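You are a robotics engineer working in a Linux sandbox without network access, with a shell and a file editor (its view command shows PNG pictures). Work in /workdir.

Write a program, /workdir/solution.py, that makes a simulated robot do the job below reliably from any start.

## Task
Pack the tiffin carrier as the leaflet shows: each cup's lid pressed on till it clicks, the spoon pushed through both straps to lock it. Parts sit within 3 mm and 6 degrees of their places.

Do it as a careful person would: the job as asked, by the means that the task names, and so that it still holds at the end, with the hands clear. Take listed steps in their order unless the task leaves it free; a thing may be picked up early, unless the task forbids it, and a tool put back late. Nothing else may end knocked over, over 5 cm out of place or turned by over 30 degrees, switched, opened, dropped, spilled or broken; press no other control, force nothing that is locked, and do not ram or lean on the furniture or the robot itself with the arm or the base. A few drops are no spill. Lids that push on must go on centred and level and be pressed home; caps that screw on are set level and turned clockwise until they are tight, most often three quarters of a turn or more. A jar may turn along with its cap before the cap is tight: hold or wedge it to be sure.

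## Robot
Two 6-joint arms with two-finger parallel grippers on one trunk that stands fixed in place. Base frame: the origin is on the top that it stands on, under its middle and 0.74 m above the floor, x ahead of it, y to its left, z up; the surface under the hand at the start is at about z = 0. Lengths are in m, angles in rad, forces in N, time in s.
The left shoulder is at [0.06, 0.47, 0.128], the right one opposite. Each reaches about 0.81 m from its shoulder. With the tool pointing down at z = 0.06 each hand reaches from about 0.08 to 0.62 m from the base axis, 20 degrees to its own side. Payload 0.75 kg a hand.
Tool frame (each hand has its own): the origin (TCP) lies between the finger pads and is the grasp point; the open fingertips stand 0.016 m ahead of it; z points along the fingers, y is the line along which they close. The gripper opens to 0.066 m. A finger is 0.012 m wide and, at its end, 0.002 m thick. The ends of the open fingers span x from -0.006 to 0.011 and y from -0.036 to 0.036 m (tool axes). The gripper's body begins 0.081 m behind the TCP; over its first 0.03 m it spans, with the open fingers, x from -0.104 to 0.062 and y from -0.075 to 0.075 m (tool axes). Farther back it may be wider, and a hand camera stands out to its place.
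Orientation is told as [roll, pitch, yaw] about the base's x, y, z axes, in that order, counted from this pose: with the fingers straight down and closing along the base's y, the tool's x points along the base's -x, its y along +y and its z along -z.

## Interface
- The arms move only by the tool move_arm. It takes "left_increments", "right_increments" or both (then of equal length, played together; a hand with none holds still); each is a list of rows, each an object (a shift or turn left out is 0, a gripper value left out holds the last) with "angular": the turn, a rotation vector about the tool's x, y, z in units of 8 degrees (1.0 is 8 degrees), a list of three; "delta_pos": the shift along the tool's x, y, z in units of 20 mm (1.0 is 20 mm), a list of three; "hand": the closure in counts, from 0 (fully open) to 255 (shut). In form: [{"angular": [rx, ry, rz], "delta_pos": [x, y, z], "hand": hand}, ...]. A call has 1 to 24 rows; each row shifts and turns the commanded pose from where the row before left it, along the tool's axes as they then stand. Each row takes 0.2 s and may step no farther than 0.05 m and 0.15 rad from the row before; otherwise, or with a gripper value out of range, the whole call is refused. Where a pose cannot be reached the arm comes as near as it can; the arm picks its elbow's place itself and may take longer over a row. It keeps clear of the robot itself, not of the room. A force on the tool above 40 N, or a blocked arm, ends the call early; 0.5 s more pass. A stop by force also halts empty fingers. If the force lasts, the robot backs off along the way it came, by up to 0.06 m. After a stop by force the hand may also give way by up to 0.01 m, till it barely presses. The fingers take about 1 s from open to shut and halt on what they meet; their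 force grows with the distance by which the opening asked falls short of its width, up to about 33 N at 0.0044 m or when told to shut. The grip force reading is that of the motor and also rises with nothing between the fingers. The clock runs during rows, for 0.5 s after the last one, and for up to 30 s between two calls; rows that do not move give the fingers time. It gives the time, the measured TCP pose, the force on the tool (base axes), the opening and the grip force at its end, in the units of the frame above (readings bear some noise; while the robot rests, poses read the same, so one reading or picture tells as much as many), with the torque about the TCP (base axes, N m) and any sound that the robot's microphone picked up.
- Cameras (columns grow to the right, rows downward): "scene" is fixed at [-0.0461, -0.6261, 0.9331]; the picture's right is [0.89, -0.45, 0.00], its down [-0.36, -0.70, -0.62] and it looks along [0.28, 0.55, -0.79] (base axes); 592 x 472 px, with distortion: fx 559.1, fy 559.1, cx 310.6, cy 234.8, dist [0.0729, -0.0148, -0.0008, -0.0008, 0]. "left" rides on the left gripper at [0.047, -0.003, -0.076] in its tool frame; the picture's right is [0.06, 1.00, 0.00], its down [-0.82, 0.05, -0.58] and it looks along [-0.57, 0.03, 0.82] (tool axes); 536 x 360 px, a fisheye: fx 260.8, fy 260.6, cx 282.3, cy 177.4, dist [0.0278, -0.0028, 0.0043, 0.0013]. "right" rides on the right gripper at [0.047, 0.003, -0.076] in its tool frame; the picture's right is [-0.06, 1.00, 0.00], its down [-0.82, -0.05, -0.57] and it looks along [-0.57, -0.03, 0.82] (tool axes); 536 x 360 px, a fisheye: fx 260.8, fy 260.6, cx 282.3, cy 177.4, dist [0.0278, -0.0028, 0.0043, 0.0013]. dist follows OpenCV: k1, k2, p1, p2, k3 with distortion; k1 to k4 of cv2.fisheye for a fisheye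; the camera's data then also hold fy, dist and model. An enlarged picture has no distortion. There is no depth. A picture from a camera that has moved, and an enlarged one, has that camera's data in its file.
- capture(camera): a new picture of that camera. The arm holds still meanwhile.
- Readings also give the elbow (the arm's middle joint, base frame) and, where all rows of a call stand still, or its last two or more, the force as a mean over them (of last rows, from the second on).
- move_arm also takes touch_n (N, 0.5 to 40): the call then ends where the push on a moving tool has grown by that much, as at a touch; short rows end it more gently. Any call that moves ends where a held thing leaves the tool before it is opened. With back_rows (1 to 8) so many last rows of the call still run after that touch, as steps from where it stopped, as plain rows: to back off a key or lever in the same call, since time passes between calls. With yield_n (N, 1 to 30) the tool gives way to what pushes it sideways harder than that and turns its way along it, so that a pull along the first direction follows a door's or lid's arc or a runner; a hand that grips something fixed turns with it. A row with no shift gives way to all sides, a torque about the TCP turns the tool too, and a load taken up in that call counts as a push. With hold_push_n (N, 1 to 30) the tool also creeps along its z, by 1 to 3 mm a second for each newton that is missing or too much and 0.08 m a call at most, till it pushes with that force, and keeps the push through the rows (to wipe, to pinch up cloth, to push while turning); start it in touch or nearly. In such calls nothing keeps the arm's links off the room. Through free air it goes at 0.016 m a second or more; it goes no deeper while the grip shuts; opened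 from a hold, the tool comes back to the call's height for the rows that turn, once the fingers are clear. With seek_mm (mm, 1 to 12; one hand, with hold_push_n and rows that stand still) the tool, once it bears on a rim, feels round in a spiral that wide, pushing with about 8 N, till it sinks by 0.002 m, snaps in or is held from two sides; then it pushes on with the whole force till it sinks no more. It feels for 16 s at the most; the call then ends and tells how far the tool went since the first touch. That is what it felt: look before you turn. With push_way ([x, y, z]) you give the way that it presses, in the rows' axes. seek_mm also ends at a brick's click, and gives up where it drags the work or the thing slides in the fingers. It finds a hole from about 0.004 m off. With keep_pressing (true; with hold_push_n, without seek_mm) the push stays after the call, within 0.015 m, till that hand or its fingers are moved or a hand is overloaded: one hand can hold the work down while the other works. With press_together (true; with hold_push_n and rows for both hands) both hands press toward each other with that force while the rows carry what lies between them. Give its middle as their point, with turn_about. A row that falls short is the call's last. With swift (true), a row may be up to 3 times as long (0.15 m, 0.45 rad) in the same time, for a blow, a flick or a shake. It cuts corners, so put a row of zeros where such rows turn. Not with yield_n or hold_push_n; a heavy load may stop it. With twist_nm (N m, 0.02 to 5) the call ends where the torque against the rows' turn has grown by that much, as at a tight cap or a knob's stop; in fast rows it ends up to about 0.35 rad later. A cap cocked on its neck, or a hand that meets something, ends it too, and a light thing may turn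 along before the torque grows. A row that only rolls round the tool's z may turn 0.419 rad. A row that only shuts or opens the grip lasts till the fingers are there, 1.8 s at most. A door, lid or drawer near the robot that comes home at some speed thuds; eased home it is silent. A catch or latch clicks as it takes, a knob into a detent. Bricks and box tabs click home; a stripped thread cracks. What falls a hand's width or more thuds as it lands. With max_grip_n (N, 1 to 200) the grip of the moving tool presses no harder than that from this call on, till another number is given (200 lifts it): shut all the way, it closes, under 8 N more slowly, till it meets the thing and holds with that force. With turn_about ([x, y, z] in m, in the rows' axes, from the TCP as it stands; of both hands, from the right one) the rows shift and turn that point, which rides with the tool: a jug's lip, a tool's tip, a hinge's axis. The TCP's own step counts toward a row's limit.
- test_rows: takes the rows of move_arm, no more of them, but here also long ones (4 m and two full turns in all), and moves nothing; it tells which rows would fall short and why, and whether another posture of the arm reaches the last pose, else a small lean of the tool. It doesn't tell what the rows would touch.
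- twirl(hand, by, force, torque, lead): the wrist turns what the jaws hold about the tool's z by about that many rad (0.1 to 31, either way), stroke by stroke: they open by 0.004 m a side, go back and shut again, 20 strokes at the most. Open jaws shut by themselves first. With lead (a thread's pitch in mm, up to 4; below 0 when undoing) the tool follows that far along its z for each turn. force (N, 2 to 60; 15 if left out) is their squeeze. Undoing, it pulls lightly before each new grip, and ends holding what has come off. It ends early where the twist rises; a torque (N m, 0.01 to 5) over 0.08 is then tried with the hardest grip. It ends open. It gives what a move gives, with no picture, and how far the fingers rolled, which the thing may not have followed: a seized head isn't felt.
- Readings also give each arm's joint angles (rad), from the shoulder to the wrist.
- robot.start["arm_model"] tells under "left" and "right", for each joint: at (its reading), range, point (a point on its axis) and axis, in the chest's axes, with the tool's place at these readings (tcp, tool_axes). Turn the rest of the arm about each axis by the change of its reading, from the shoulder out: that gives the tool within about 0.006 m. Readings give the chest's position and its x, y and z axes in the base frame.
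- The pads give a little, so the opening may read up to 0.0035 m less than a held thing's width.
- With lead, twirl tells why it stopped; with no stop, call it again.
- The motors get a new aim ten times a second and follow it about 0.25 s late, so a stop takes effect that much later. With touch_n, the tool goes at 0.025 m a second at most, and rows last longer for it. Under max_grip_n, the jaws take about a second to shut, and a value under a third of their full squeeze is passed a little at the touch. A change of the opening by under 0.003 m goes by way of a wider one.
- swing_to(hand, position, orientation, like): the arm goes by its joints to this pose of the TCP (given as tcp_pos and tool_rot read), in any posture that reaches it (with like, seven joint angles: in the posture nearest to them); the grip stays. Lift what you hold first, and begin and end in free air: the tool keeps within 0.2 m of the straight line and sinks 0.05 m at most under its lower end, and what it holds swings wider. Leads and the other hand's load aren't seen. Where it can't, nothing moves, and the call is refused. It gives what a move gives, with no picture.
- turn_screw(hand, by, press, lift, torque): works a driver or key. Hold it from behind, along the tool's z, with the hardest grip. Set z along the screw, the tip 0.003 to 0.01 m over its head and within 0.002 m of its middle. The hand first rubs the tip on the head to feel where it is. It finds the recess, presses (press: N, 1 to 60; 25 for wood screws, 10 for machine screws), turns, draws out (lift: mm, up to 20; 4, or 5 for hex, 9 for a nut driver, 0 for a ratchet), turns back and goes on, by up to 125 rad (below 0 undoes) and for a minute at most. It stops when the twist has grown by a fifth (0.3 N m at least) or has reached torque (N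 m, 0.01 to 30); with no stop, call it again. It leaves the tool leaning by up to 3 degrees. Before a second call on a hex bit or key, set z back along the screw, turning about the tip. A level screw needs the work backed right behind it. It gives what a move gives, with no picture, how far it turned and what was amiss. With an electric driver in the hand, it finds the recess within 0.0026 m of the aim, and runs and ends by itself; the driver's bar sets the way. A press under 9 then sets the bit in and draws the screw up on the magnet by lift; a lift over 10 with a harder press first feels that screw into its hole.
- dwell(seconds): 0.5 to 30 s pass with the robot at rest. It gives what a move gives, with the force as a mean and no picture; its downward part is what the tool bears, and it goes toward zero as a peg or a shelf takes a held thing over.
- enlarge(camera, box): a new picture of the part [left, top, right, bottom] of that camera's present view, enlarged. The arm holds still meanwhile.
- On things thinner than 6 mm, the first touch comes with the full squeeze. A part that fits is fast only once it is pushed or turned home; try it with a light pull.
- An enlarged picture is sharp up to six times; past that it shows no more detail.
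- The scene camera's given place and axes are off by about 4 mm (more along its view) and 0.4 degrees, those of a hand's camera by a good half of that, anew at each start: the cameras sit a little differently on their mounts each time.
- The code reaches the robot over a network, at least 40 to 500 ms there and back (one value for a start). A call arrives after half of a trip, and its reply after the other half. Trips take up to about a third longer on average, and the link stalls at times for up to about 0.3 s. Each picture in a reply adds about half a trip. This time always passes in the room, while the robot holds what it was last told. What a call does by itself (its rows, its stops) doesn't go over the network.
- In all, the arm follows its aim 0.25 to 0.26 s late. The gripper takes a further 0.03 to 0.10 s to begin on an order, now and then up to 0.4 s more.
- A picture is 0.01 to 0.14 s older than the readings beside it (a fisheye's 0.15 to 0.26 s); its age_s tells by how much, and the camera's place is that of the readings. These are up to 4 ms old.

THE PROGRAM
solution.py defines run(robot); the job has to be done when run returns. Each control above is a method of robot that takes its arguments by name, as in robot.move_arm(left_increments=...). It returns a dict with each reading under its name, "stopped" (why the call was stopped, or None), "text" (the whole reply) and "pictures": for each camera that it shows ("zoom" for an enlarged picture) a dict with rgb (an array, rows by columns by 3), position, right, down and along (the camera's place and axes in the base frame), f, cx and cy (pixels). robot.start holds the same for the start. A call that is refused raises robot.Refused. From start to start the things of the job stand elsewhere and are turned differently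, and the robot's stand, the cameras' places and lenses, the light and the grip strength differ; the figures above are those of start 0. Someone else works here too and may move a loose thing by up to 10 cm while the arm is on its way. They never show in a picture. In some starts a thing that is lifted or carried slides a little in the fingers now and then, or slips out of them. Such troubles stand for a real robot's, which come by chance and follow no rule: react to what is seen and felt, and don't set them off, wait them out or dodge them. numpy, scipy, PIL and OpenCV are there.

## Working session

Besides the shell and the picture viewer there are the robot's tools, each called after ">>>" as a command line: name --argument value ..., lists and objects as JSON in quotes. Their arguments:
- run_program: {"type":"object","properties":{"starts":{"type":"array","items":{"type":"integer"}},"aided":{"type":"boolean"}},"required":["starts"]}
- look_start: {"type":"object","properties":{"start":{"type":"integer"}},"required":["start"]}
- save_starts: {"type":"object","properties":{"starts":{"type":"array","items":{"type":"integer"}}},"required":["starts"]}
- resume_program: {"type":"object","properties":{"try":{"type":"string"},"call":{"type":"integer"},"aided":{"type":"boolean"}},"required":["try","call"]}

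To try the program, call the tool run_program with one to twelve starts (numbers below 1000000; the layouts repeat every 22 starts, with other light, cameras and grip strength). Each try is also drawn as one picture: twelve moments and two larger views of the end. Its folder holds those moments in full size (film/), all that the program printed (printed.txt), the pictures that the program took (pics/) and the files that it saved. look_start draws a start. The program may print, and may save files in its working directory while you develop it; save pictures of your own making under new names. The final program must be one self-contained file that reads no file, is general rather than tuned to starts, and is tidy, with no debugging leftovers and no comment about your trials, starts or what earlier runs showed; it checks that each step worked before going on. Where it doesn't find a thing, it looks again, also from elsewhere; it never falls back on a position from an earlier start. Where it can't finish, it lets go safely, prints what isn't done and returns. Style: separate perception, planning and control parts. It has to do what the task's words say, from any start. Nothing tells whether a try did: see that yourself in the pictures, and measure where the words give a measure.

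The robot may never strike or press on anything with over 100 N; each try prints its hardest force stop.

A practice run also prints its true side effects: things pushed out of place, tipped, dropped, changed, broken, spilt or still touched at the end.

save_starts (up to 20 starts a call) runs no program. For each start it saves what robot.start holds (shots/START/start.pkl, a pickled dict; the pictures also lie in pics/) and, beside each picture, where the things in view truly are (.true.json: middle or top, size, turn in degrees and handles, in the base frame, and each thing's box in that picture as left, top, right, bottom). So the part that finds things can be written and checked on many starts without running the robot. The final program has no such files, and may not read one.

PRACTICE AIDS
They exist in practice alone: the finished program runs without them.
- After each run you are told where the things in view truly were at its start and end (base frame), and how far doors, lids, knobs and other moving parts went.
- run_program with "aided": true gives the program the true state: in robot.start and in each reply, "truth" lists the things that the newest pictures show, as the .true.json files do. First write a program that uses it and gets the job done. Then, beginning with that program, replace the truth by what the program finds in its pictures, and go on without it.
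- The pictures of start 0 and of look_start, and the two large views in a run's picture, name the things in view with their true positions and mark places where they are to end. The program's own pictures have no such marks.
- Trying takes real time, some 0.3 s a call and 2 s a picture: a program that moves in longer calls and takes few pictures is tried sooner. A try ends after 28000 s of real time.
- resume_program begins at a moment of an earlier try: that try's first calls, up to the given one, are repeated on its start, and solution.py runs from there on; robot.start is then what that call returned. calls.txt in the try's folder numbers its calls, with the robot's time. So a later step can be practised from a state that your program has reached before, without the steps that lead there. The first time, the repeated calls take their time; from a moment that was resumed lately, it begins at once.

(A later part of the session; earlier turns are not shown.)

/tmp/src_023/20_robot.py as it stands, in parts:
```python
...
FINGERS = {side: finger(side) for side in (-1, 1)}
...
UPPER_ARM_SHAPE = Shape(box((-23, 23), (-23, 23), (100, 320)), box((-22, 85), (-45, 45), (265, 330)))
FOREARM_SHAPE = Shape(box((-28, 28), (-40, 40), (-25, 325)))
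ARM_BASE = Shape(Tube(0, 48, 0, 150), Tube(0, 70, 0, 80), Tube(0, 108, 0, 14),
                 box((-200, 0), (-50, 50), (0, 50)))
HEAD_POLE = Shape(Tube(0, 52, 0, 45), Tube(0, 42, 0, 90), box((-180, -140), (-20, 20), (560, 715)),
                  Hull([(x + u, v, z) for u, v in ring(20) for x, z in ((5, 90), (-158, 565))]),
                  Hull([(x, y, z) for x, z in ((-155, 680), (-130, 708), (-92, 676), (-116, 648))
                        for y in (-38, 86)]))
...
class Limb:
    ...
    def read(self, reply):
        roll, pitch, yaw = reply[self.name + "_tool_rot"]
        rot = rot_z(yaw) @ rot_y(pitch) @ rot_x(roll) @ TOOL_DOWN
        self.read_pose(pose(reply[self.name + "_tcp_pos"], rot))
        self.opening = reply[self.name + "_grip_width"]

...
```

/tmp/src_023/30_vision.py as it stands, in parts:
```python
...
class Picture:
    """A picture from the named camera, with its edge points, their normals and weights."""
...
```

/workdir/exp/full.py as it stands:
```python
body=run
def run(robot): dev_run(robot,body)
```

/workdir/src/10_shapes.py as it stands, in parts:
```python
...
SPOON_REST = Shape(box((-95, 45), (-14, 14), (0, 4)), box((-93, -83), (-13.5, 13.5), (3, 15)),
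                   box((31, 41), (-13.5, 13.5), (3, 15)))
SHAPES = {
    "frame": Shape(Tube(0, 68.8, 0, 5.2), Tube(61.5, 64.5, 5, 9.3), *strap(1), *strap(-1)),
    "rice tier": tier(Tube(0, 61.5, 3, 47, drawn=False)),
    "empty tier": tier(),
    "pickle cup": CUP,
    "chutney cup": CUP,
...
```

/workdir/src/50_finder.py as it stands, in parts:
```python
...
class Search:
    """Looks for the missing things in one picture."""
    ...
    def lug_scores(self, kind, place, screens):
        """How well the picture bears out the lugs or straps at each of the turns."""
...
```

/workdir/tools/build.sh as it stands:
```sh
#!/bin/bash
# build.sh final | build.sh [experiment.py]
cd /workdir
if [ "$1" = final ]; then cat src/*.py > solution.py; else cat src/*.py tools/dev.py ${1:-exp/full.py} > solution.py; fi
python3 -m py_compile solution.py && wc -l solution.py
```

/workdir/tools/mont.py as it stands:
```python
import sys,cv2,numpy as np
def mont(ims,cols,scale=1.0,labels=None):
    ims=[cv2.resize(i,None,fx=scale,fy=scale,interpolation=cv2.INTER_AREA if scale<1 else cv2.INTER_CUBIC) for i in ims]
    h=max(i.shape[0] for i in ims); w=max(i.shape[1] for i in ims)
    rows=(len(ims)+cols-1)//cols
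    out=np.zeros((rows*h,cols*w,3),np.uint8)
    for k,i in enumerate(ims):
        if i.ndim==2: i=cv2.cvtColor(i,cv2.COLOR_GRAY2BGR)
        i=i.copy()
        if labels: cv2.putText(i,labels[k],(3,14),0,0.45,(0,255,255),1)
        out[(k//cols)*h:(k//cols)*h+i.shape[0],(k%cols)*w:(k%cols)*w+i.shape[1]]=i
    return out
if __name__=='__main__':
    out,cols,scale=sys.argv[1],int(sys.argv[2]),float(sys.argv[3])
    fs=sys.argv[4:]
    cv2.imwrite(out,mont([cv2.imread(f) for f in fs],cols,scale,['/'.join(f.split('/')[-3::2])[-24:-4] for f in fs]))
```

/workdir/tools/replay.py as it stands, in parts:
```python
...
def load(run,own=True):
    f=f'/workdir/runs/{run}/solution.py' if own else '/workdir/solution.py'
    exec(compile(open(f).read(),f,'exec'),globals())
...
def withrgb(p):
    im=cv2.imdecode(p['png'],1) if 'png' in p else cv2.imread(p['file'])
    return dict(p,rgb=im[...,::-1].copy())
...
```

```bash
cd /workdir; cat src/70_control.py src/80_job.py
```

```text
# ======================================================================================
# Control
# ======================================================================================

FAST, STEADY, SLOW = 0.17, 0.06, 0.03


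class Arm:
    """Drives a limb. A joint rests off its command by its droop and trails it by its friction."""

    FRICTION = np.array([[3, 9, 8, 2.5, 4.5, 2.5], [0, 1.8, 0, 0, 0, 0]]) * 1e-3
    DROOP = np.array([[0, 3.5, 0, 0, 1.5, 0], [0, 3, 1.7, 8, 4, 0]]) * 1e-3
    COMPLIANCE = np.array([7, 4.2, 2, 25, 12, 60]) * 1e-3

    def __init__(self, robot, world, limb):
        self.robot, self.world, self.limb = robot, world, limb
        self.aim = limb.reckoned(limb.joints)
        self.trims = {way: np.zeros(6) for way in (-1, 1)}
        self.reply, self.clicked = robot.start, False

    def call(self, control, **arguments):
        try:
            self.reply = control(**arguments)
        except self.robot.Refused as refusal:
            raise Setback(f"a move was refused: {refusal}") from refusal
        self.clicked |= any(sound in str(self.reply.get("heard")) for sound in ("snap", "click"))
        for limb in self.world.limbs.values():
            before = limb.joints
            limb.read(self.reply)
            self.world.unsettle(limb, 0.002 * np.sqrt(abs(limb.joints - before)))
        if self.reply["stopped"]:
            self.aim = self.limb.reckoned(self.limb.joints)
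            trouble = Setback if "left the tool" in self.reply["stopped"] else Blocked
            raise trouble(f"the arm {self.reply['stopped']}")

    def play(self, rows, opening, **options):
        if opening is not None:
            rows[0]["hand"] = int(round(255 * (1 - opening / FULL_OPENING)))
        for chunk in np.array_split(rows, -(-len(rows) // 24)):
            self.call(self.robot.move_arm, **{self.limb.name + "_increments": list(chunk)}, **options)

    def command(self, joints, ways, push=0 * UP):
        """The joint command that holds these readings, each joint moving one way or resting."""
        held = self.world.held_by(self.limb)
        forces = [(2, PAD, -push)] + ([(2, held.local[:3, 3], -UP * WEIGHTS[held.kind])] if held else [])
        load = gravity_torques(joints)
        trim = (self.trims[1] * (1 + ways) + self.trims[-1] * (1 - ways)) / 2
        return (joints + trim + ways * (self.FRICTION[0] + self.FRICTION[1] * abs(load))
                - self.DROOP[0] - self.DROOP[1] * load - self.COMPLIANCE * joint_torques(joints, forces))

    def send(self, commands, opening=None):
        """Plays joint commands as rows; the robot keeps its last aim between calls."""
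        rows = []
        for goal in map(self.limb.reckoned, commands):
            start, delta = self.aim, difference(goal, self.aim)
            count = int(max(norm(delta[:3]) / 0.048, norm(delta[3:]) / 0.145)) + 1
            for k in range(count):
                aim = nudged(start, delta * (k + 1) / count)
                step = inverse(self.aim) @ aim
                rows.append({"delta_pos": (step[:3, 3] / 0.02).tolist(),
                             "angular": (vector_of(step[:3, :3]) / (8 * DEG)).tolist()})
                self.aim = aim
        self.play(rows, opening)

    def regain_aim(self):
        """Sets the robot's aim anew, as it shifts it by itself near its body; a straight elbow is bent up."""
        name, joints = self.limb.name, self.limb.joints
        posture = list(self.reply[name + "_joint angles"])
        if posture[3] < 0.33:
            joints = bent(joints, 1.1)
            posture[1::2] = joints[[1, 2, 4]].tolist()
        aim = self.limb.reckoned(self.command(joints, 0))
        angles = Rotation.from_matrix(aim[:3, :3] @ TOOL_DOWN).as_euler("xyz")
        with suppress(Setback):
            self.call(self.robot.swing_to, hand=name, position=aim[:3, 3].tolist(),
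                      orientation=angles.tolist(), like=posture)
            self.aim = aim

    def paced(self, path, speed):
        """One joint vector for each row of a path, starting and ending softly."""
        tools = [self.limb.reckoned(joints) for joints in path]
        deltas = np.array([difference(b, a) for a, b in zip(tools, tools[1:])])
        effort = np.cumsum(np.r_[0, np.maximum(norm(deltas[:, :3]), 0.3 * norm(deltas[:, 3:])) + 1e-9])
        count = int(effort[-1] / (0.2 * speed) + min(2, effort[-1] / 0.01)) + 1
        rates = np.minimum(2.5, np.minimum(np.arange(count), np.arange(count)[::-1]) + 1)
        marks = np.cumsum(rates) / rates.sum() * effort[-1]
        return list(np.array([np.interp(marks, effort, column) for column in np.transpose(path)]).T)

    def follow(self, legs, speed, free=True, opening=None):
        """Follows joint paths, leading each joint by its friction; in free air it learns the lead."""
        commands, last = [], self.limb.joints
        for path in legs:
            rows = self.paced([last] + path, speed)
            moves = np.ptp([last] + rows, axis=0) > 0.0012
            for joints in rows:
                ways, last = np.sign(joints - last) * moves, joints
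                commands.append(self.command(joints, ways))
        self.send(commands + commands[-1:] + [self.command(last, 0)], opening)
        if free and abs(last - self.limb.joints).max() > 0.025:
            self.regain_aim()
        elif free:
            for way, trim in self.trims.items():
                trim += 0.3 * (ways == way) * np.clip(last - self.limb.joints, -0.008, 0.008)
                trim.clip(-0.015, 0.015, out=trim)

    def slide(self, goal, speed=STEADY, free=True, opening=None):
        path = straight(self.limb, self.limb.pose(), goal)
        if abs(np.diff([self.limb.joints] + path, axis=0)).max() > 0.6:
            raise Setback("the arm cannot go straight there")
        self.follow([path], speed, free, opening)

    def settle(self, goal, points, tolerance, direction=UP, free=True):
        """Tries until these points of the tool are within the tolerance (mm, across and along)."""
        for _ in range(5):
            if (deviation(self.limb.pose(), goal, points, direction) < np.multiply(tolerance, MM)).all():
                break
            self.slide(goal, SLOW, free)

    def press(self, goal, push):
        """Aims at the goal while the fingertips push with this force."""
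        joints = self.limb.solve(goal)
        ways = np.clip((self.limb.solve(pose(unit(push) * MM) @ goal) - joints) / 0.001, -1, 1)
        start = joints_for(inverse(self.limb.shoulder) @ self.aim)
        self.send(np.linspace(start, self.command(joints, ways, push), 4)[1:])

    def relax(self):
        self.send([self.command(self.limb.joints, 0)])

    def grip(self, opening, force=FULL_SQUEEZE):
        self.play([{}], opening, max_grip_n=force)


# ======================================================================================
# The job: handling one thing
# ======================================================================================

FINGERTIPS = np.array([PAD + [0, 0.01, 0], PAD - [0, 0.01, 0]])


def view(x, y, yaw, lean=0):
    return pose([x, y, SAFE_HEIGHT], rot_z(yaw * DEG) @ rot_y(lean * DEG) @ TOOL_DOWN)


RESTS = {"left": view(0.30, 0.47, 35), "right": view(0.06, -0.88, -90)}
VIEWS = [("left", RESTS["left"]), ("right", view(0.36, -0.33, 35, 10)), ("right", view(0.28, -0.42, 0, 15)),
         ("left", view(0.24, 0.27, -105, 10)), ("left", view(0.36, 0.25, -20)), ("left", view(0.25, 0.45, 115, 10))]


class Handler:
    """Takes things and puts them down, looking before and after each step."""

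    def __init__(self, robot):
        self.world = World(robot.start)
        self.eyes, self.planner = Eyes(robot, self.world), Planner(self.world)
        self.tracker = Tracker(self.eyes)
        self.arms = {limb: Arm(robot, self.world, limb) for limb in self.world.limbs.values()}
        self.limb, self.grasp = self.world.limbs["left"], None

    @property
    def arm(self):
        return self.arms[self.limb]

    def lift(self, limb):
        path = self.planner.rise(limb)
        if path:
            self.arms[limb].follow([path], STEADY)

    def approach(self, limb, goal, lowest=0):
        """Takes the tool through free air to where a straight way leads on to the goal."""
        self.lift(limb)
        self.arms[limb].regain_aim()
        self.arms[limb].follow(self.planner.route(limb, goal, lowest), FAST)

    def park(self, *limbs):
        for limb in limbs:
            if deviation(limb.pose(), RESTS[limb.name], PALM.skin).max() > 0.04:
                self.approach(limb, RESTS[limb.name], SAFE_HEIGHT)

    def survey(self, wanted, least=0):
        """Looks over the table from ever more places, until the wanted things are found."""
        world = self.world
        self.park(self.limb, *self.arms)
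        self.tracker.take_stock(self.eyes.overview())
        for count, (opening, (name, goal)) in enumerate(itertools.product((FULL_OPENING, 5 * MM), VIEWS)):
            limb = world.limbs[name]
            if count >= least and not set(wanted) & set(world.missing):
                break
            with suppress(Setback):
                self.approach(limb, goal, SAFE_HEIGHT)
                if not world.held_by(limb) and abs(limb.opening - opening) > 3 * MM:
                    self.arms[limb].grip(opening)
                self.tracker.take_stock(self.eyes.calibrate(limb))
            if name == "left" and goal is not RESTS[name] and set(wanted) & set(world.missing):
                self.tracker.take_stock(self.eyes.overview())

    def seek(self, thing, floor=0):
        """Looks for a missing thing near where it was, on a floor in the carrier and all over the table."""
        eyes, world = self.eyes, self.world
        if thing in world.things:
            Search(eyes, eyes.hand_picture(self.limb)).run()
        if thing in world.things and thing in world.missing:
            Search(eyes, eyes.scene_picture(thing, margin=0.14)).run()
        if floor and thing in world.missing:
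            self.park(self.limb)
            Search(eyes, eyes.scene_picture(self.tracker.frame)).run(floor)
        if thing in world.missing:
            self.survey([thing])
        if thing in world.missing:
            raise Unfinished(f"the {thing.kind} is nowhere to be seen")

    def pick(self, kind):
        """The loose thing of this kind that is nearest to the frame."""
        if not self.world.loose(kind):
            self.seek(next(thing for thing in self.world.missing if thing.kind == kind))
        return min(self.world.loose(kind), key=lambda thing: distance(thing, self.tracker.frame.pose()))

    def take(self, thing, transfer):
        def above(height):
            tool = thing.pose() @ grasp.tool
            return raised(tool, digging(tool, grasp.width)) @ pose(height * unit(tool[2, :3] * [1, 0, 1]))

        self.park(*(limb for limb in self.arms if limb is not transfer.limb))
        limb, grasp = self.limb, self.grasp = transfer.limb, transfer.grasp
        arm, eyes, tracker = self.arm, self.eyes, self.tracker
        thing.turn(transfer.turn)
        hover = lookout(thing, above(0))
        self.approach(limb, hover)
        if norm(difference(limb.pose(), hover)[:3]) > 25 * MM:
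            tracker.check_frame(eyes.scene_picture(tracker.frame, margin=0.08))
            arm.slide(hover, FAST / 2)
        if self.planner.gauge(limb, FULL_OPENING)(limb.joints) > FREE_AIR / 2:
            arm.grip(FULL_OPENING)
        picture = eyes.calibrate(limb)
        tracker.recognise(picture, thing)
        tracker.review(picture, hover, thing)
        if deviation(lookout(thing, above(0)), hover, FINGERTIPS).max() > 15 * MM:
            raise Setback("it has been moved")
        if thing.kind in TIERS:
            tracker.check_lugs(picture, thing)
        arm.slide(above(27 * MM), opening=grasp.opening)
        tracker.recognise(eyes.hand_picture(limb), thing)
        arm.settle(above(25 * MM), FINGERTIPS, (2.5, 6))
        arm.slide(above(3 * MM))
        arm.settle(above(0), FINGERTIPS, (1, 1.5))
        if digging(raised(above(0), -MM), grasp.width):
            arm.press(above(0), -2 * UP)
        arm.grip(0, grasp.force)
        if not max(0.45 * grasp.width, grasp.width - 5 * MM) < limb.opening < grasp.width + 3 * MM:
            arm.grip(grasp.opening)
            self.world.loosen(thing, TIPPED if thing.kind == "spoon" else NUDGED)
            raise Setback("the fingers missed it")
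        self.world.hand_over(thing, limb)
        self.world.loosen(thing, slip_of(thing) + spread(1, 1, 1, 1))

    def check_hold(self, thing, seat):
        """A thing that has twisted in the fingers may only go back to the table."""
        if self.limb.opening < 0.6 * MM:
            self.world.lose(thing)
            raise Setback("it has slipped out of the fingers")
        if seat.base and self.limb.opening < 0.45 * self.grasp.width:
            raise Setback("it has twisted in the fingers")

    def deliver(self, thing, seat):
        """Carries what is held to a seat and presses it on; unless it has to click, it is let go there."""
        station = seat.station_of(thing)
        if station in (None, len(seat.way) - 1):
            self.lift(self.limb)
            self.check_hold(thing, seat)
            self.eyes.measure([self.eyes.hand_picture(self.limb)], thing, slip_of(thing), 9 * slip_of(thing))
            turn, station = self.planner.turn_for(thing, self.grasp, seat), len(seat.way) - 1
            if turn is None:
                raise Setback("it cannot be put there as it sits in the hand")
            thing.turn(inverse(turn))
            self.approach(self.limb, seat.pose(station) @ inverse(thing.local))
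            if thing.kind in TIERS:
                picture = self.eyes.scene_picture(thing)
                if self.eyes.measure([picture], thing, slip_of(thing)):
                    self.tracker.check_lugs(picture, thing)
        else:
            thing.turn(seat.nearest_turn(thing))
        self.arm.clicked = False
        self.lead_in(thing, seat, station)
        self.press_on(thing, seat)
        if seat.then:
            self.tracker.join(thing, seat, SLID)
        elif not isinstance(seat, Stroke):
            self.let_go(thing, seat)

    def lead_in(self, thing, seat, station):
        """Leads what is held from station to station; where it snags or slides, it goes back by one."""
        def goal():
            return seat.pose(station) @ pose(seat.tight * shift * MM) @ inverse(thing.local)

        limb, arm, planned = self.limb, self.arm, thing.local
        shift, shifts = 0, itertools.cycle((1.2, -1.2, 0, 2.4, -2.4, 0))
        advanced, retreats = False, 0
        try:
            while retreats < 9:
                if seat.then and arm.clicked:
                    return
                self.check_hold(thing, seat)
                seen = self.tracker.watch(limb, thing, seat) or seat.base is None
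                turned = tilt_of(inverse(planned) @ thing.local) > MOST_TILT
                if turned and not self.planner.has_room(thing, self.grasp, seat):
                    raise Setback("it has turned in the fingers")
                if seen and (seat.miss(thing, station) < seat.LEEWAY).all():
                    arm.settle(goal(), carry(thing.local, thing.shape.skin), seat.aims[station],
                               seat.direction(), free=station > 0)
                    if station == 0:
                        return
                    station, advanced = station - 1, True
                else:
                    if advanced and abs(seat.slant(thing)) > 2 * DEG:
                        shift = np.clip(shift + 1.5 * np.sign(seat.slant(thing)), -2.4, 2.4)
                    elif advanced:
                        shift = next(shifts)
                    station, advanced, retreats = min(station + 1, len(seat.way) - 1), False, retreats + 1
                arm.slide(goal(), 1.5 * SLOW, free=station > 0)
            raise Setback("it does not go in")
        except Setback:
            self.back_out(seat, station)
            raise

    def back_out(self, seat, station):
        """Goes back along the seat's way without turning the hand."""
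        tool, (here, *places) = self.limb.pose(), seat.poses()[station:]
        for place in places:
            self.arm.slide(pose(place[:3, 3] - here[:3, 3]) @ tool, 1.5 * SLOW)

    def press_on(self, thing, seat):
        arm, goal = self.arm, seat.pose() @ inverse(thing.local)
        for force in seat.forces:
            arm.press(goal, -UP * force)
            if arm.clicked:
                break
        if seat.then and not arm.clicked:
            arm.slide(seat.pose(2) @ inverse(thing.local))
            self.world.loosen(seat.base, SLID)
            raise Setback("it did not click")
        if seat.forces:
            arm.relax()

    def pull_test(self, lid, seat):
        """A click may go unheard: the lid is on if its cup comes up with it."""
        self.lift(self.limb)
        self.check_hold(lid, seat)
        return self.tracker.cup_hangs(self.limb, lid, seat)

    def let_go(self, thing, seat):
        self.world.hand_over(thing, seat.base)
        self.arm.grip(self.grasp.release)
        self.arm.slide(raised(self.limb.pose(), 45 * MM))
        self.tracker.see_off(self.limb, thing, seat)

    def spot_for(self, thing):
        """A free spot on the table for a thing as it sits in the hand, or None."""
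        spots = self.planner.spots(thing)
        return next((spot for spot in spots if self.planner.turn_for(thing, self.grasp, spot) is not None), None)

    def fill(self, seat, thing):
        """Brings a thing to its seat; after a setback it goes on from how things then stand."""
        grasps, spot, setbacks, blocks = grasps_for(thing), None, 0, 0
        for _ in range(18):
            seat = seat.then if seat.then and seat.base.bearer is thing else seat
            try:
                if self.tracker.frame in self.world.missing:
                    self.seek(self.tracker.frame)
                elif thing in self.world.missing:
                    self.seek(thing, seat.base and seat.pose()[2, 3])
                elif thing.bearer is self.limb:
                    if setbacks:
                        self.arm.grip(0, self.grasp.force)
                    if setbacks and seat.then and self.pull_test(thing, seat):
                        seat = seat.then
                    self.deliver(thing, (self.spot_for(thing) if setbacks > 2 else spot) or seat)
                    if isinstance(seat, Stroke) and thing.bearer:
                        return
                elif seat.holds(thing):
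                    return
                elif (transfer := self.planner.transfer(thing, seat, grasps)).limb:
                    self.take(thing, transfer)
                    spot, setbacks = None if transfer.seat is seat else transfer.seat, 0
                else:
                    self.sweep_in(thing)
            except Setback as setback:
                print(f"{thing.kind}: {setback}")
                setbacks += 1
                if isinstance(setback, Blocked):
                    grasps, blocks = [grasp for grasp in grasps if grasp is not self.grasp], blocks + 1
                if blocks > 3:
                    break
        raise Unfinished(f"the {thing.kind} could not be brought to its place")

    def sweep_in(self, thing):
        """Sweeps a cup or lid that no hand can take nearer with the spoon."""
        if thing.kind not in ROUND or thing.bearer:
            raise Unfinished(f"no arm can bring the {thing.kind} to its place")
        spoon = self.pick("spoon")
        self.fill(self.planner.stroke(spoon, thing), spoon)
        self.world.lose(thing)
        self.withdraw()

    def withdraw(self):
        """Sets down what is still held, on a free spot if possible, and takes both hands away."""
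        for attempt in range(4):
            with suppress(Setback):
                thing = self.world.held_by(self.limb)
                spot = thing and attempt < 2 and self.spot_for(thing)
                if spot:
                    self.deliver(thing, spot)
                elif thing:
                    self.arm.slide(raised(self.limb.pose(), -self.planner.descent(self.limb)))
                    self.world.hand_over(thing, None)
                    self.arm.grip(self.grasp.release)
                self.park(self.limb, *self.arms)


# ======================================================================================
# The job: the leaflet's steps
# ======================================================================================

class Packer:
    """Packs the carrier from the bottom up."""

    def __init__(self, handler):
        self.handler, self.world, self.frame = handler, handler.world, handler.tracker.frame
        self.to_do = ["rice tier", "empty tier", *["pickle cup"] * 3, *["lid"] * 3,
                      "empty tier", *["chutney cup"] * 3, *["lid"] * 3, "cover", "spoon"]

    def put_next(self, seat):
        thing = self.handler.pick(self.to_do[0])
        self.handler.fill(seat, thing)
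        self.to_do.pop(0)
        return thing

    def lock_side(self):
        """The frame looks the same from both ends; the spoon's bowl goes where the arms reach better."""
        spoon, planner = self.handler.pick("spoon"), self.handler.planner
        return min((0, np.pi), key=lambda side: planner.effort(spoon, spoon_seat(self.frame, side).poses()))

    def pack(self):
        self.handler.survey(list(self.world.missing), least=2)
        self.handler.pick("frame")
        self.put_next(tier_seat(self.frame, 0))
        side = self.lock_side()
        bearings = np.add(CUP_BEARINGS, side)
        for level in (1, 2):
            dish = self.put_next(tier_seat(self.frame, level))
            cups = [self.put_next(cup_seat(dish, bearing)) for bearing in bearings]
            for cup, bearing in zip(cups, bearings):
                self.put_next(lid_seat(cup, dish, bearing))
        self.put_next(cover_seat(self.frame))
        self.put_next(spoon_seat(self.frame, side))


def run(robot):
    handler = Handler(robot)
    packer = Packer(handler)
    try:
        packer.pack()
    except (Setback, Unfinished) as reason:
        print(f"Not finished: {reason}. Not packed: {', '.join(packer.to_do)}.")
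    handler.withdraw()
```

```bash
cd /workdir; export OMP_NUM_THREADS=1 OPENBLAS_NUM_THREADS=1; cat tools/replay.py; sed -n 1,203p src/10_shapes.py
```

```text
# replays a try's replies through its own program (or the present one); use: exec(open(..).read()) then play(run, ...)
import sys,pickle,json,glob,numpy as np,cv2
sys.path.insert(0,'/workdir/tools')
from mont import mont
class Halt(BaseException): pass
def load(run,own=True):
    f=f'/workdir/runs/{run}/solution.py' if own else '/workdir/solution.py'
    exec(compile(open(f).read(),f,'exec'),globals())
def loadlog(run):
    start,log=pickle.load(open(f'/workdir/runs/{run}/log.pkl','rb'))
    files=sorted((f for f in glob.glob(f'/workdir/runs/{run}/pics/*.png') if '/000_' not in f),key=lambda f:int(f.split('/')[-1].split('_')[0])); k=0
    for name,kw,d in log:
        for c,p in d['pictures'].items(): p['file']=files[k] if k<len(files) else None; k+=1
    return start,log
def withrgb(p):
    im=cv2.imdecode(p['png'],1) if 'png' in p else cv2.imread(p['file'])
    return dict(p,rgb=im[...,::-1].copy())
class Replay:
    class Refused(Exception): pass
    def __init__(s,run,stop=None):
        s.start,s.log=loadlog(run); s.i=0; s.stop=stop or len(s.log)
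    def __getattr__(s,name):
        def f(**kw):
            if s.i>=s.stop: raise Halt()
            n,k,d=s.log[s.i]
            if n!=name: print('DIVERGED at',s.i,n,name); raise Halt()
            s.i+=1
            return dict(d,pictures={c:withrgb(p) for c,p in d['pictures'].items()})
        return f
def dots(im,uv,col=(0,255,255),k=1,r=12):
    for u in uv:
        if abs(u).max()<5000: cv2.circle(im,(int((u[0]+.5)*k*16-8),int((u[1]+.5)*k*16-8)),r,col,-1,cv2.LINE_AA,4)
def bgr(rgb,k=1,gain=1.0): return cv2.resize(np.clip(rgb[...,::-1]*float(gain),0,255).astype(np.uint8),None,fx=k,fy=k,interpolation=cv2.INTER_CUBIC if k>=1 else cv2.INTER_AREA)
def play(name,stop=None,show=(),k=1.4,cols=2):
    ims={}; keep={}
    def hook(picture,anchor,fit):
        n=len(DEV.log); keep['picture']=picture
        if n in show:
            if n not in ims: ims[n]=bgr(picture.rgb,k,min(2.5,200/np.percentile(picture.rgb,97)))
            px=fit.projection(fit.delta)[0]
            dots(ims[n],px[fit.hits>0],(0,255,255),k); dots(ims[n],px[fit.hits==0],(255,0,255),k)
    DEV.hook=hook; DEV.log=[]; DEV.lines=[]
    init=Handler.__init__
    def g(s,*a): init(s,*a); keep['P']=s
    Handler.__init__=g
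    try: run(Replay(name,stop or (max(show) if show else None)))
    except Halt: pass
    Handler.__init__=init
    if ims: cv2.imwrite('/workdir/v/a.png',mont(list(ims.values()),min(cols,len(ims)),1,[str(n) for n in ims]))
    return keep
def crops(name,wanted,size=420,cols=4,stop=None):
    """wanted: {call: kind}; draws each fit enlarged"""
    ims=[];labels=[]
    def hook(picture,anchor,fit):
        n=len(DEV.log)
        if getattr(anchor,'kind','-')==wanted.get(n):
            px=fit.projection(fit.delta)[0]; c=(px.min(0)+px.max(0))/2; h=np.ptp(px,axis=0).max()*.58; k=size/2/h
            im=cv2.warpAffine(picture.rgb,np.c_[np.eye(2)*k,size/2-c*k],(size,size),flags=cv2.INTER_CUBIC); im=bgr(im,1,min(3,220/np.percentile(im,99)))
            q=(px-c)*k+size/2; dots(im,q[fit.hits>0],(0,255,255),1,16); dots(im,q[fit.hits==0],(255,0,255),1,16); ims.append(im); labels.append('%d q%.2f'%(n,fit.quality))
    DEV.hook=hook; DEV.log=[]; DEV.lines=[]
    try: run(Replay(name,max(wanted)))
    except Halt: pass
    cv2.imwrite('/workdir/v/a.png',mont(ims,min(cols,len(ims)),1,labels))
# ======================================================================================
# Models: shapes (given in mm, kept in m)
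#
# An edge sample is four vectors: its point, its tangent and the normals of the two
# faces that meet there.
# ======================================================================================

class Hull:
    """A convex solid. Only the edges of drawn solids are looked for in pictures."""

    def __init__(self, corners, drawn=True):
        corners = np.array(corners, float) * MM
        hull = ConvexHull(corners)
        self.drawn = drawn
        self.planes = np.unique(hull.equations.round(7), axis=0)
        normals = hull.equations[:, :3]
        self.ridges = np.array([
            [*corners[np.delete(hull.simplices[i], k)], normals[i], normals[j]]
            for i, neighbours in enumerate(hull.neighbors) for k, j in enumerate(neighbours)
            if j > i and normals[i] @ normals[j] < 0.9999])

    def distance(self, points):
        return (points @ self.planes[:, :3].T + self.planes[:, 3]).max(axis=1)

    def hides(self, eye, points, margin):
        outside = self.planes[:, :3] @ eye + self.planes[:, 3] - margin
        rate = (points - eye) @ self.planes[:, :3].T + 1e-15
        crossing = -outside / rate
        enter = np.where(rate < 0, crossing, 0).max(axis=1, initial=0)
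        leave = np.where(rate > 0, crossing, 1).min(axis=1, initial=1)
        return enter < leave

    def edges(self, step, eye=None):
        counts = np.maximum(1, norm(self.ridges[:, 1] - self.ridges[:, 0]) // step).astype(int)
        samples = np.repeat(self.ridges, counts, axis=0)
        share = np.concatenate([(np.arange(n) + 0.5) / n for n in counts])
        along = samples[:, 1] - samples[:, 0]
        samples[:, 0] += along * share[:, None]
        samples[:, 1] = unit(along)
        return samples


class Tube:
    """An upright ring or disc; its outside may taper to another radius at the foot."""

    def __init__(self, inner, outer, low, high, foot=None, drawn=True):
        self.inner, self.outer, self.low, self.high = np.array([inner, outer, low, high]) * MM
        self.foot = self.outer if foot is None else foot * MM
        self.drawn = drawn

    def radius_at(self, height):
        return np.interp(height, [self.low, self.high], [self.foot, self.outer])

    def distance(self, points):
        radius, height = np.hypot(points[:, 0], points[:, 1]), points[:, 2]
        across = radius - self.radius_at(height)
        if self.inner:
            across = np.maximum(across, self.inner - radius)
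        along = np.maximum(self.low - height, height - self.high)
        return np.where((across > 0) & (along > 0), np.hypot(across, along),
                        np.maximum(across, along))

    def hides(self, eye, points, margin):
        rays = points - eye + 1e-15
        ends = (np.array([[self.low - margin], [self.high + margin]]) - eye[2]) / rays[:, 2]
        enter, leave = np.clip(np.sort(ends, axis=0), 0, 1)
        nearest = np.clip(-rays[:, :2] @ eye[:2] / norm(rays[:, :2]) ** 2, enter, leave)
        spots = eye + rays * np.array([enter, nearest, leave])[..., None]
        radii = norm(spots[..., :2])
        meets = (enter < leave) & (radii < self.radius_at(spots[..., 2]) + margin).any(axis=0)
        return meets & (radii.max(axis=0) > self.inner - margin) if self.inner else meets

    def edges(self, step, eye=None):
        circles = [(self.outer, self.high, 1, 1), (self.foot, self.low, -1, 1)]
        if self.inner:
            circles.append((self.inner, self.high, 1, -1))
        samples = []
        for radius, height, facing, outward in circles:
            angles = np.linspace(0, 2 * np.pi, int(2 * np.pi * radius / step) + 4, endpoint=False)
            radial = np.c_[np.cos(angles), np.sin(angles), 0 * angles]
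            samples.append(np.stack([radial * radius + UP * height, np.cross(UP, radial),
                                     0 * radial + UP * facing, radial * outward], axis=1))
        if eye is not None and norm(eye[:2]) > self.outer:
            for side in (-1, 1):
                bearing = np.arctan2(eye[1], eye[0]) + side * np.arccos(self.outer / norm(eye[:2]))
                radial, tangent, _ = rot_z(bearing).T
                flank = unit(radial * (self.outer - self.foot) + UP * (self.high - self.low))
                samples += [[[radial * self.radius_at(z) + UP * z, flank,
                              unit(radial + tangent), unit(radial - tangent)]]
                            for z in np.arange(self.low + step, self.high - step, step)]
        return np.concatenate(samples)


class Shape:
    """A rigid union of solids."""

    def __init__(self, *solids):
        self.solids = solids
        self.skin = np.concatenate([solid.edges(4 * MM)[:, 0] for solid in solids])
        self.low, self.high = self.skin.min(axis=0) - 2 * MM, self.skin.max(axis=0) + 2 * MM
        self.centre = (self.low + self.high) / 2
        self.radius = norm(self.skin - self.centre).max() + 2 * MM

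    def gap_to(self, points, limit):
        """The least distance to these points, or the limit if that is less."""
        near = points[((points > self.low - limit) & (points < self.high + limit)).all(axis=1)]
        if not len(near):
            return limit
        return min(limit, *(solid.distance(near).min() for solid in self.solids))

    def hides(self, eye, points, margin):
        """Which points the shape, grown by the margin, hides from the eye."""
        hidden = np.zeros(len(points), bool)
        near = norm(np.cross(unit(points - eye), self.centre - eye)) < self.radius + margin
        if near.any():
            for solid in self.solids:
                if solid.distance(eye[None])[0] > margin + 2 * MM:
                    hidden[near] |= solid.hides(eye, points[near], margin)
        return hidden

    def outline(self, eye, step, creases, solids=None):
        """The edge samples that the eye sees; sharp edges inside the contour are optional."""
        samples = np.concatenate([s.edges(step, eye) for s in solids or self.solids if s.drawn])
        to_eye = unit(eye - samples[:, 0])
        facing = np.einsum("nij,nj->ni", samples[:, 2:], to_eye) > 0
        seen = facing[:, 0] != facing[:, 1]
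        if creases:
            seen |= facing.all(axis=1) & ((samples[:, 2] * samples[:, 3]).sum(axis=1) < 0.5)
        samples = samples[seen & (abs((samples[:, 1] * to_eye).sum(axis=1)) < 0.98)]
        return samples[~self.hides(eye, samples[:, 0], -0.3 * MM)]


def box(xs, ys, zs, drawn=True):
    return Hull(list(itertools.product(xs, ys, zs)), drawn)


def ring(radius):
    return [(radius * np.cos(a), radius * np.sin(a)) for a in np.arange(10) * np.pi / 5]


def lugs(zs):
    return [box((sx * 62, sx * 74), (sy * 12, sy * 15), zs) for sx in (-1, 1) for sy in (-1, 1)]


def strap(side):
    xs = (side * 66, side * 69)
    profile = [(11, 3), (11, 193.5), (4, 203.3)]
    slot = box(xs, (-6.8, 6.8), (181, 187.3))
    return Hull([(x, sy * y, z) for x in xs for y, z in profile for sy in (-1, 1)]), slot


def tier(*filling):
    return Shape(Tube(61.5, 63.9, 6.2, 62), Tube(0, 61.5, 0, 6, foot=58, drawn=False),
                 *lugs((40.5, 52.3)), *filling)


def cover():
    bar = Hull([(u, y, 46 + v) for u, v in ring(3.5) for y in (-35, 35)])
    legs = [Hull([(u, y + v, z) for u, v in ring(3.5) for z in (9, 40)]) for y in (-38.3, 38.3)]
    rails = [box((-50, 50), (side * 6.7, side * 9.2), (8, 10.7)) for side in (-1, 1)]
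    return Shape(Tube(0, 64, 7.3, 9), Tube(0, 60, 0, 7.3, drawn=False), bar, *legs, *rails,
                 *lugs((8, 19)))


def spoon():
    def blade(*stations):
        return Hull([(x, side * y, z) for x, y in stations for side in (-1, 1) for z in (-2.4, 0.6)])
    sections = (1, 0.6), (0.99, -0.4), (0.7, -3.4), (0.25, -5.6)
    bowl = Hull([(96.3 + 23.4 * size * np.cos(a), 16 * size * np.sin(a), z)
                 for a in np.arange(28) * np.pi / 14 for size, z in sections])
    return Shape(blade((-119, 1.8), (-110, 5), (41, 5)), blade((41, 8.6), (75, 5.2)), bowl)


def rack():
    """It holds four upright rods that belong to another job."""
    rods = [Hull([(u, y + v, z) for u, v in ring(6) for z in (35, 190)] + [(0, y, 204)]) for y in (-53, 0, 53, 106)]
    return Shape(box((-26, 26), (-132.5, 132.5), (0, 39)), box((-4, 4), (-110, -102), (0, 85), False), *rods)


CUP = Shape(Tube(24.8, 27.3, 2, 32, foot=24.4), Tube(0, 24.2, 0, 21.6, drawn=False))
SPOON_REST = Shape(box((-95, 45), (-14, 14), (0, 4)), box((-93, -83), (-13.5, 13.5), (3, 15)),
                   box((31, 41), (-13.5, 13.5), (3, 15)))
SHAPES = {
    "frame": Shape(Tube(0, 68.8, 0, 5.2), Tube(61.5, 64.5, 5, 9.3), *strap(1), *strap(-1)),
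    "rice tier": tier(Tube(0, 61.5, 3, 47, drawn=False)),
    "empty tier": tier(),
    "pickle cup": CUP,
    "chutney cup": CUP,
    "lid": Shape(Tube(0, 26.8, 4.8, 8.8), Tube(0, 24.5, 0, 5, drawn=False), Tube(0, 6.1, 8.5, 20.4)),
    "cover": cover(),
    "spoon": spoon(),
    "rack": rack(),
    "leaflet": Shape(Hull([(x + thick, y, z) for x, z in ((0, 0), (148, 260)) for y in (-208, 208)
                           for thick in (0, 2)]), box((0, 189), (-208, 208), (0, 1))),
}
TIERS = ("rice tier", "empty tier")
ROUND = ("pickle cup", "chutney cup", "lid")
KIT = {"frame": 1, "rice tier": 1, "empty tier": 2, "pickle cup": 3, "chutney cup": 3, "lid": 6,
       "cover": 1, "spoon": 1, "leaflet": 1, "rack": 1}
WEIGHTS = {"rice tier": 2.0, "empty tier": 1.0, "pickle cup": 0.3, "chutney cup": 0.3, "lid": 0.1,
           "cover": 0.7, "spoon": 0.3}
```

```bash
cd /workdir; export OMP_NUM_THREADS=1 OPENBLAS_NUM_THREADS=1; bash tools/build.sh >/dev/null; cat > exp/r21.py <<'EOF'
# lug scores of every stored picture, relative to the true yaw
exec(open('/workdir/tools/replay.py').read())
load('',False)
import os
SH={**SHAPES,**{n:globals()[n] for n in 'PALM UPPER_ARM_SHAPE FOREARM_SHAPE ARM_BASE HEAD_POLE SPOON_REST'.split()},**FINGERS}
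res={}
for f in sys.argv[1:]:
    name=os.path.basename(f)[:-4]
    for d in pickle.load(open(f,'rb')):
        if d['err'] is None or d['seated']: continue
        pic=Picture(withrgb(d['data']),d['cam'])
        s=Search.__new__(Search); s.picture=pic; s.camera=d['campose']
        scr=[(SH[a],b,c) for a,b,c in d['screens']]
        sc=s.lug_scores(d['kind'],d['pose'],scr)
        k=int(round(-d['err']/2))%90
        rel=np.roll(sc,-k)   # index 0 = true
        true=rel[[-2,-1,0,1,2]].max(); other=rel[5:-4]; 
        print(name,d['job'],d['call'],d['kind'][:4],d['cam'],'held' if d['held'] else '    ','err %5.1f true %5.1f other %5.1f at %d'%(d['err'],true,other.max(),(other.argmax()+5)*2))
        res.setdefault((name,d['job']),[]).append((d['call'],d['cam'],d['held'],rel))
pickle.dump(res,open('/tmp/lugres.pkl','wb'))
EOF
python3 exp/r21.py /tmp/lug/025_start146.pkl /tmp/lug/025_start147.pkl | head -150
```

```text
025_start146 1 77 rice left      err  21.8 true   4.1 other   2.1 at 22
025_start146 1 79 rice left      err  21.8 true   3.3 other   3.3 at 160
025_start146 1 84 rice left held err  23.5 true   0.1 other   0.1 at 118
025_start146 1 88 rice scene held err  26.2 true   1.5 other   1.9 at 160
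025_start146 1 90 rice left held err  25.3 true   0.0 other   0.8 at 54
025_start146 1 90 rice scene held err  25.3 true   0.0 other   1.3 at 74
025_start146 1 93 rice left held err  25.4 true   0.0 other   0.7 at 122
025_start146 1 93 rice scene held err  25.4 true   1.8 other   1.7 at 160
025_start146 1 96 rice left held err  25.2 true   0.0 other   1.0 at 54
025_start146 1 96 rice scene held err  25.2 true   2.1 other   1.2 at 82
025_start146 1 99 rice left held err  27.4 true   0.0 other   0.8 at 74
025_start146 1 99 rice scene held err  27.4 true   2.9 other   2.0 at 160
025_start146 1 102 rice left held err  26.2 true   0.0 other   1.0 at 90
025_start146 1 102 rice scene held err  26.2 true   0.0 other   1.7 at 62
025_start146 1 105 rice left held err  26.9 true   0.0 other   1.3 at 70
025_start146 1 105 rice scene held err  26.9 true   0.0 other   1.7 at 86
025_start146 1 108 rice left held err  26.8 true   0.0 other   1.3 at 70
025_start146 1 108 rice scene held err  26.8 true   0.0 other   1.5 at 84
025_start146 1 111 rice left held err  27.0 true   0.0 other   1.0 at 116
025_start146 1 111 rice scene held err  27.0 true   0.0 other   1.5 at 66
025_start146 1 114 rice left held err  27.3 true   0.0 other   1.4 at 70
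025_start146 1 114 rice scene held err  27.3 true   0.0 other   0.8 at 84
025_start146 1 118 rice left held err  27.4 true   0.0 other   1.2 at 76
025_start146 1 118 rice scene held err  27.4 true   0.0 other   1.1 at 88
025_start146 1 122 rice left held err  26.6 true   0.0 other   1.6 at 74
025_start146 1 122 rice scene held err  26.6 true   0.0 other   1.5 at 82
025_start146 1 125 rice left held err  27.3 true   0.0 other   1.3 at 112
025_start146 1 125 rice scene held err  27.3 true   0.0 other   1.7 at 84
025_start146 1 128 rice left held err  27.3 true   0.0 other   1.3 at 114
025_start146 1 128 rice scene held err  27.3 true   0.0 other   1.8 at 84
025_start146 1 132 rice left held err  27.5 true   0.0 other   2.2 at 100
025_start146 1 132 rice scene held err  27.5 true   0.0 other   1.0 at 86
025_start146 1 135 rice left held err  26.8 true   0.0 other   1.5 at 102
025_start146 1 135 rice scene held err  26.8 true   2.2 other   1.5 at 68
025_start146 1 138 rice left held err  26.9 true   0.0 other   1.1 at 74
025_start146 1 138 rice scene held err  26.9 true   0.0 other   1.5 at 36
025_start146 1 141 rice left held err  26.5 true   0.0 other   1.1 at 78
025_start146 1 141 rice scene held err  26.5 true   0.8 other   1.5 at 36
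025_start146 1 144 rice left held err  27.2 true   0.0 other   1.7 at 76
025_start146 1 144 rice scene held err  27.2 true   0.0 other   1.6 at 44
025_start146 1 147 rice left held err  27.0 true   0.0 other   0.7 at 80
025_start146 1 147 rice scene held err  27.0 true   0.0 other   1.7 at 30
025_start146 1 150 rice left held err  27.7 true   0.0 other   0.8 at 120
025_start146 1 150 rice scene held err  27.7 true   0.0 other   1.8 at 30
025_start146 2 168 empt left      err  -0.4 true   3.9 other   1.2 at 160
025_start146 2 170 empt left      err  -0.4 true   0.0 other   0.5 at 68
025_start146 2 175 empt left held err   1.7 true   0.0 other   0.3 at 120
025_start146 2 178 empt scene held err   0.2 true   8.2 other   4.4 at 146
025_start146 2 180 empt left held err   0.2 true   0.0 other   0.4 at 52
025_start146 2 180 empt scene held err   0.2 true   7.8 other   3.5 at 150
025_start146 2 183 empt left held err   0.4 true   0.0 other   1.4 at 110
025_start146 2 183 empt scene held err   0.4 true   9.4 other   3.2 at 160
025_start146 2 186 empt left held err   0.5 true   0.0 other   1.7 at 96
025_start146 2 186 empt scene held err   0.5 true   8.1 other   3.2 at 158
025_start146 2 189 empt left held err   0.2 true   0.0 other   1.3 at 94
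025_start146 2 189 empt scene held err   0.2 true   8.5 other   3.5 at 114
025_start146 2 192 empt left held err   0.2 true   0.0 other   1.2 at 96
025_start146 2 192 empt scene held err   0.2 true   9.1 other   3.7 at 100
025_start146 2 195 empt left held err   0.5 true   0.0 other   1.6 at 122
025_start146 2 195 empt scene held err   0.5 true   9.1 other   3.7 at 158
025_start146 2 198 empt left held err   0.3 true   0.0 other   1.6 at 96
025_start146 2 198 empt scene held err   0.3 true   9.1 other   3.7 at 78
025_start146 2 201 empt left held err  -0.2 true   0.0 other   1.5 at 96
025_start146 2 201 empt scene held err  -0.2 true   7.4 other   3.4 at 22
025_start146 2 204 empt left held err   0.0 true   0.0 other   0.2 at 76
025_start146 2 204 empt scene held err   0.0 true   7.4 other   2.9 at 160
025_start146 2 207 empt left held err   0.7 true   0.0 other   0.3 at 144
025_start146 2 207 empt scene held err   0.7 true   6.9 other   4.2 at 158
025_start146 2 210 empt left held err  -0.2 true   0.0 other   0.4 at 86
025_start146 2 210 empt scene held err  -0.2 true   5.9 other   3.8 at 158
025_start146 2 213 empt left held err  -0.5 true   0.0 other   1.0 at 52
025_start146 2 213 empt scene held err  -0.5 true   3.8 other   2.0 at 26
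025_start146 2 217 empt left held err  -0.8 true   0.0 other   0.8 at 80
025_start146 2 217 empt scene held err  -0.8 true   3.5 other   2.7 at 158
025_start146 2 222 empt left held err  -1.0 true   0.0 other   1.6 at 42
025_start146 2 222 empt scene held err  -1.0 true   2.1 other   3.5 at 148
025_start146 9 490 empt left      err  -0.2 true   5.2 other   1.0 at 158
025_start146 9 492 empt left      err  -0.2 true   0.0 other   0.6 at 94
025_start146 9 497 empt left held err  -0.6 true   0.0 other   0.2 at 84
025_start146 9 501 empt scene held err  -0.1 true   6.4 other   3.1 at 160
025_start146 9 503 empt left held err  -0.0 true   0.0 other   0.7 at 30
025_start146 9 503 empt scene held err  -0.0 true   5.0 other   1.9 at 160
025_start146 9 506 empt left held err   0.2 true   0.0 other   0.7 at 96
025_start146 9 506 empt scene held err   0.2 true   4.9 other   2.2 at 14
025_start146 9 509 empt left held err  -0.2 true   0.0 other   0.9 at 92
025_start146 9 509 empt scene held err  -0.2 true   4.8 other   1.9 at 158
025_start146 9 512 empt left held err  -0.1 true   0.0 other   2.5 at 94
025_start146 9 512 empt scene held err  -0.1 true   3.0 other   2.8 at 22
025_start146 9 515 empt left held err  -0.1 true   0.0 other   3.0 at 94
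025_start146 9 515 empt scene held err  -0.1 true   3.6 other   2.2 at 22
025_start146 9 518 empt left held err   0.2 true   0.0 other   2.2 at 90
025_start146 9 518 empt scene held err   0.2 true   2.8 other   1.7 at 24
025_start146 9 521 empt left held err   0.2 true   0.0 other   1.6 at 70
025_start146 9 521 empt scene held err   0.2 true   3.8 other   1.7 at 22
025_start146 9 524 empt left held err  -0.0 true   0.0 other   1.7 at 72
025_start146 9 524 empt scene held err  -0.0 true   2.9 other   0.6 at 160
025_start146 9 527 empt left held err   0.0 true   0.0 other   1.8 at 92
025_start146 9 527 empt scene held err   0.0 true   3.6 other   1.5 at 158
025_start147 1 30 rice left      err   0.5 true   5.7 other   0.5 at 20
025_start147 1 32 rice left      err   0.6 true   0.0 other   0.8 at 92
025_start147 1 37 rice left held err   0.4 true   0.4 other   1.1 at 22
025_start147 1 40 rice scene held err  -0.0 true  11.1 other   3.0 at 22
025_start147 1 42 rice left held err   0.1 true   0.0 other   1.5 at 26
025_start147 1 42 rice scene held err   0.1 true   7.2 other   2.4 at 28
025_start147 1 45 rice left held err   0.3 true   0.5 other   1.8 at 22
025_start147 1 45 rice scene held err   0.3 true   6.2 other   1.6 at 22
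025_start147 1 48 rice left held err   0.3 true   0.9 other   2.2 at 24
025_start147 1 48 rice scene held err   0.3 true   8.1 other   2.5 at 74
025_start147 1 51 rice left held err  -0.3 true   0.6 other   1.5 at 24
025_start147 1 51 rice scene held err  -0.3 true   5.8 other   1.5 at 72
025_start147 1 54 rice left held err  -0.5 true   0.5 other   0.5 at 96
025_start147 1 54 rice scene held err  -0.5 true   6.5 other   2.3 at 24
025_start147 1 57 rice left held err  -0.4 true   0.1 other   0.9 at 20
025_start147 1 57 rice scene held err  -0.4 true   5.2 other   1.8 at 30
025_start147 1 60 rice left held err  -0.4 true   0.0 other   0.9 at 96
025_start147 1 60 rice scene held err  -0.4 true   6.6 other   1.3 at 156
025_start147 1 63 rice left held err  -0.5 true   0.0 other   0.6 at 22
025_start147 1 63 rice scene held err  -0.5 true   4.7 other   3.5 at 30
025_start147 1 66 rice left held err   0.4 true   0.0 other   1.1 at 130
025_start147 1 66 rice scene held err   0.4 true   4.7 other   2.6 at 28
025_start147 1 69 rice left held err  -0.2 true   0.0 other   0.8 at 20
025_start147 1 69 rice scene held err  -0.2 true   5.9 other   2.8 at 30
025_start147 1 72 rice left held err  -0.7 true   0.0 other   1.3 at 18
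025_start147 1 72 rice scene held err  -0.7 true   4.8 other   3.6 at 30
025_start147 2 87 empt left      err -75.2 true   2.2 other   1.1 at 156
025_start147 2 91 empt left      err  -0.4 true   5.5 other   1.2 at 158
025_start147 2 93 empt left      err  -0.4 true   0.0 other   0.6 at 110
025_start147 2 99 empt left held err  -1.1 true   0.0 other   0.2 at 98
025_start147 2 102 empt scene held err   0.1 true   7.7 other   2.7 at 24
025_start147 2 104 empt left held err   0.2 true   0.0 other   1.1 at 62
025_start147 2 104 empt scene held err   0.2 true   4.7 other   2.5 at 26
025_start147 2 107 empt left held err   0.1 true   0.0 other   1.5 at 22
025_start147 2 107 empt scene held err   0.1 true   5.0 other   1.6 at 20
025_start147 2 110 empt left held err   0.7 true   0.0 other   1.5 at 68
025_start147 2 110 empt scene held err   0.7 true   4.5 other   1.5 at 28
025_start147 2 113 empt left held err  -0.1 true   0.0 other   0.8 at 18
025_start147 2 113 empt scene held err  -0.1 true   5.0 other   2.5 at 28
025_start147 2 116 empt left held err   0.8 true   0.0 other   0.8 at 90
025_start147 2 116 empt scene held err   0.8 true   3.3 other   2.3 at 28
025_start147 2 119 empt left held err  -0.1 true   0.0 other   0.5 at 18
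025_start147 2 119 empt scene held err  -0.1 true   6.0 other   1.6 at 30
025_start147 2 122 empt left held err   0.1 true   0.0 other   0.5 at 20
025_start147 2 122 empt scene held err   0.1 true   4.8 other   3.1 at 28
025_start147 2 125 empt left held err   0.1 true   0.0 other   0.7 at 90
025_start147 2 125 empt scene held err   0.1 true   3.6 other   2.9 at 28
025_start147 2 128 empt left held err   0.1 true   0.0 other   1.1 at 90
025_start147 2 128 empt scene held err   0.1 true   4.4 other   2.3 at 28
025_start147 2 131 empt left held err   0.0 true   0.0 other   1.4 at 92
025_start147 2 131 empt scene held err   0.0 true   3.1 other   2.5 at 28
025_start147 9 407 empt left      err  -0.5 true   6.1 other   0.8 at 158
```

```bash
cd /workdir; export OMP_NUM_THREADS=1 OPENBLAS_NUM_THREADS=1; cat /tmp/lug.log; echo; time python3 exp/r21.py /tmp/lug/*.pkl > /tmp/lug.txt; awk '$6=="err"' /tmp/lug.txt | awk '$9>0.05' | cut -c10- | column -c 200 | head -70
```

```text
025_start147 79; 025_start153 81; 025_start146 104; 025_start145 78; 025_start144 79; 025_start143 84; 025_start141 95; 025_start140 78; 025_start138 78; 
real	4m29.068s
user	2m55.276s
sys	0m1.603s
bash: column: command not found
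```

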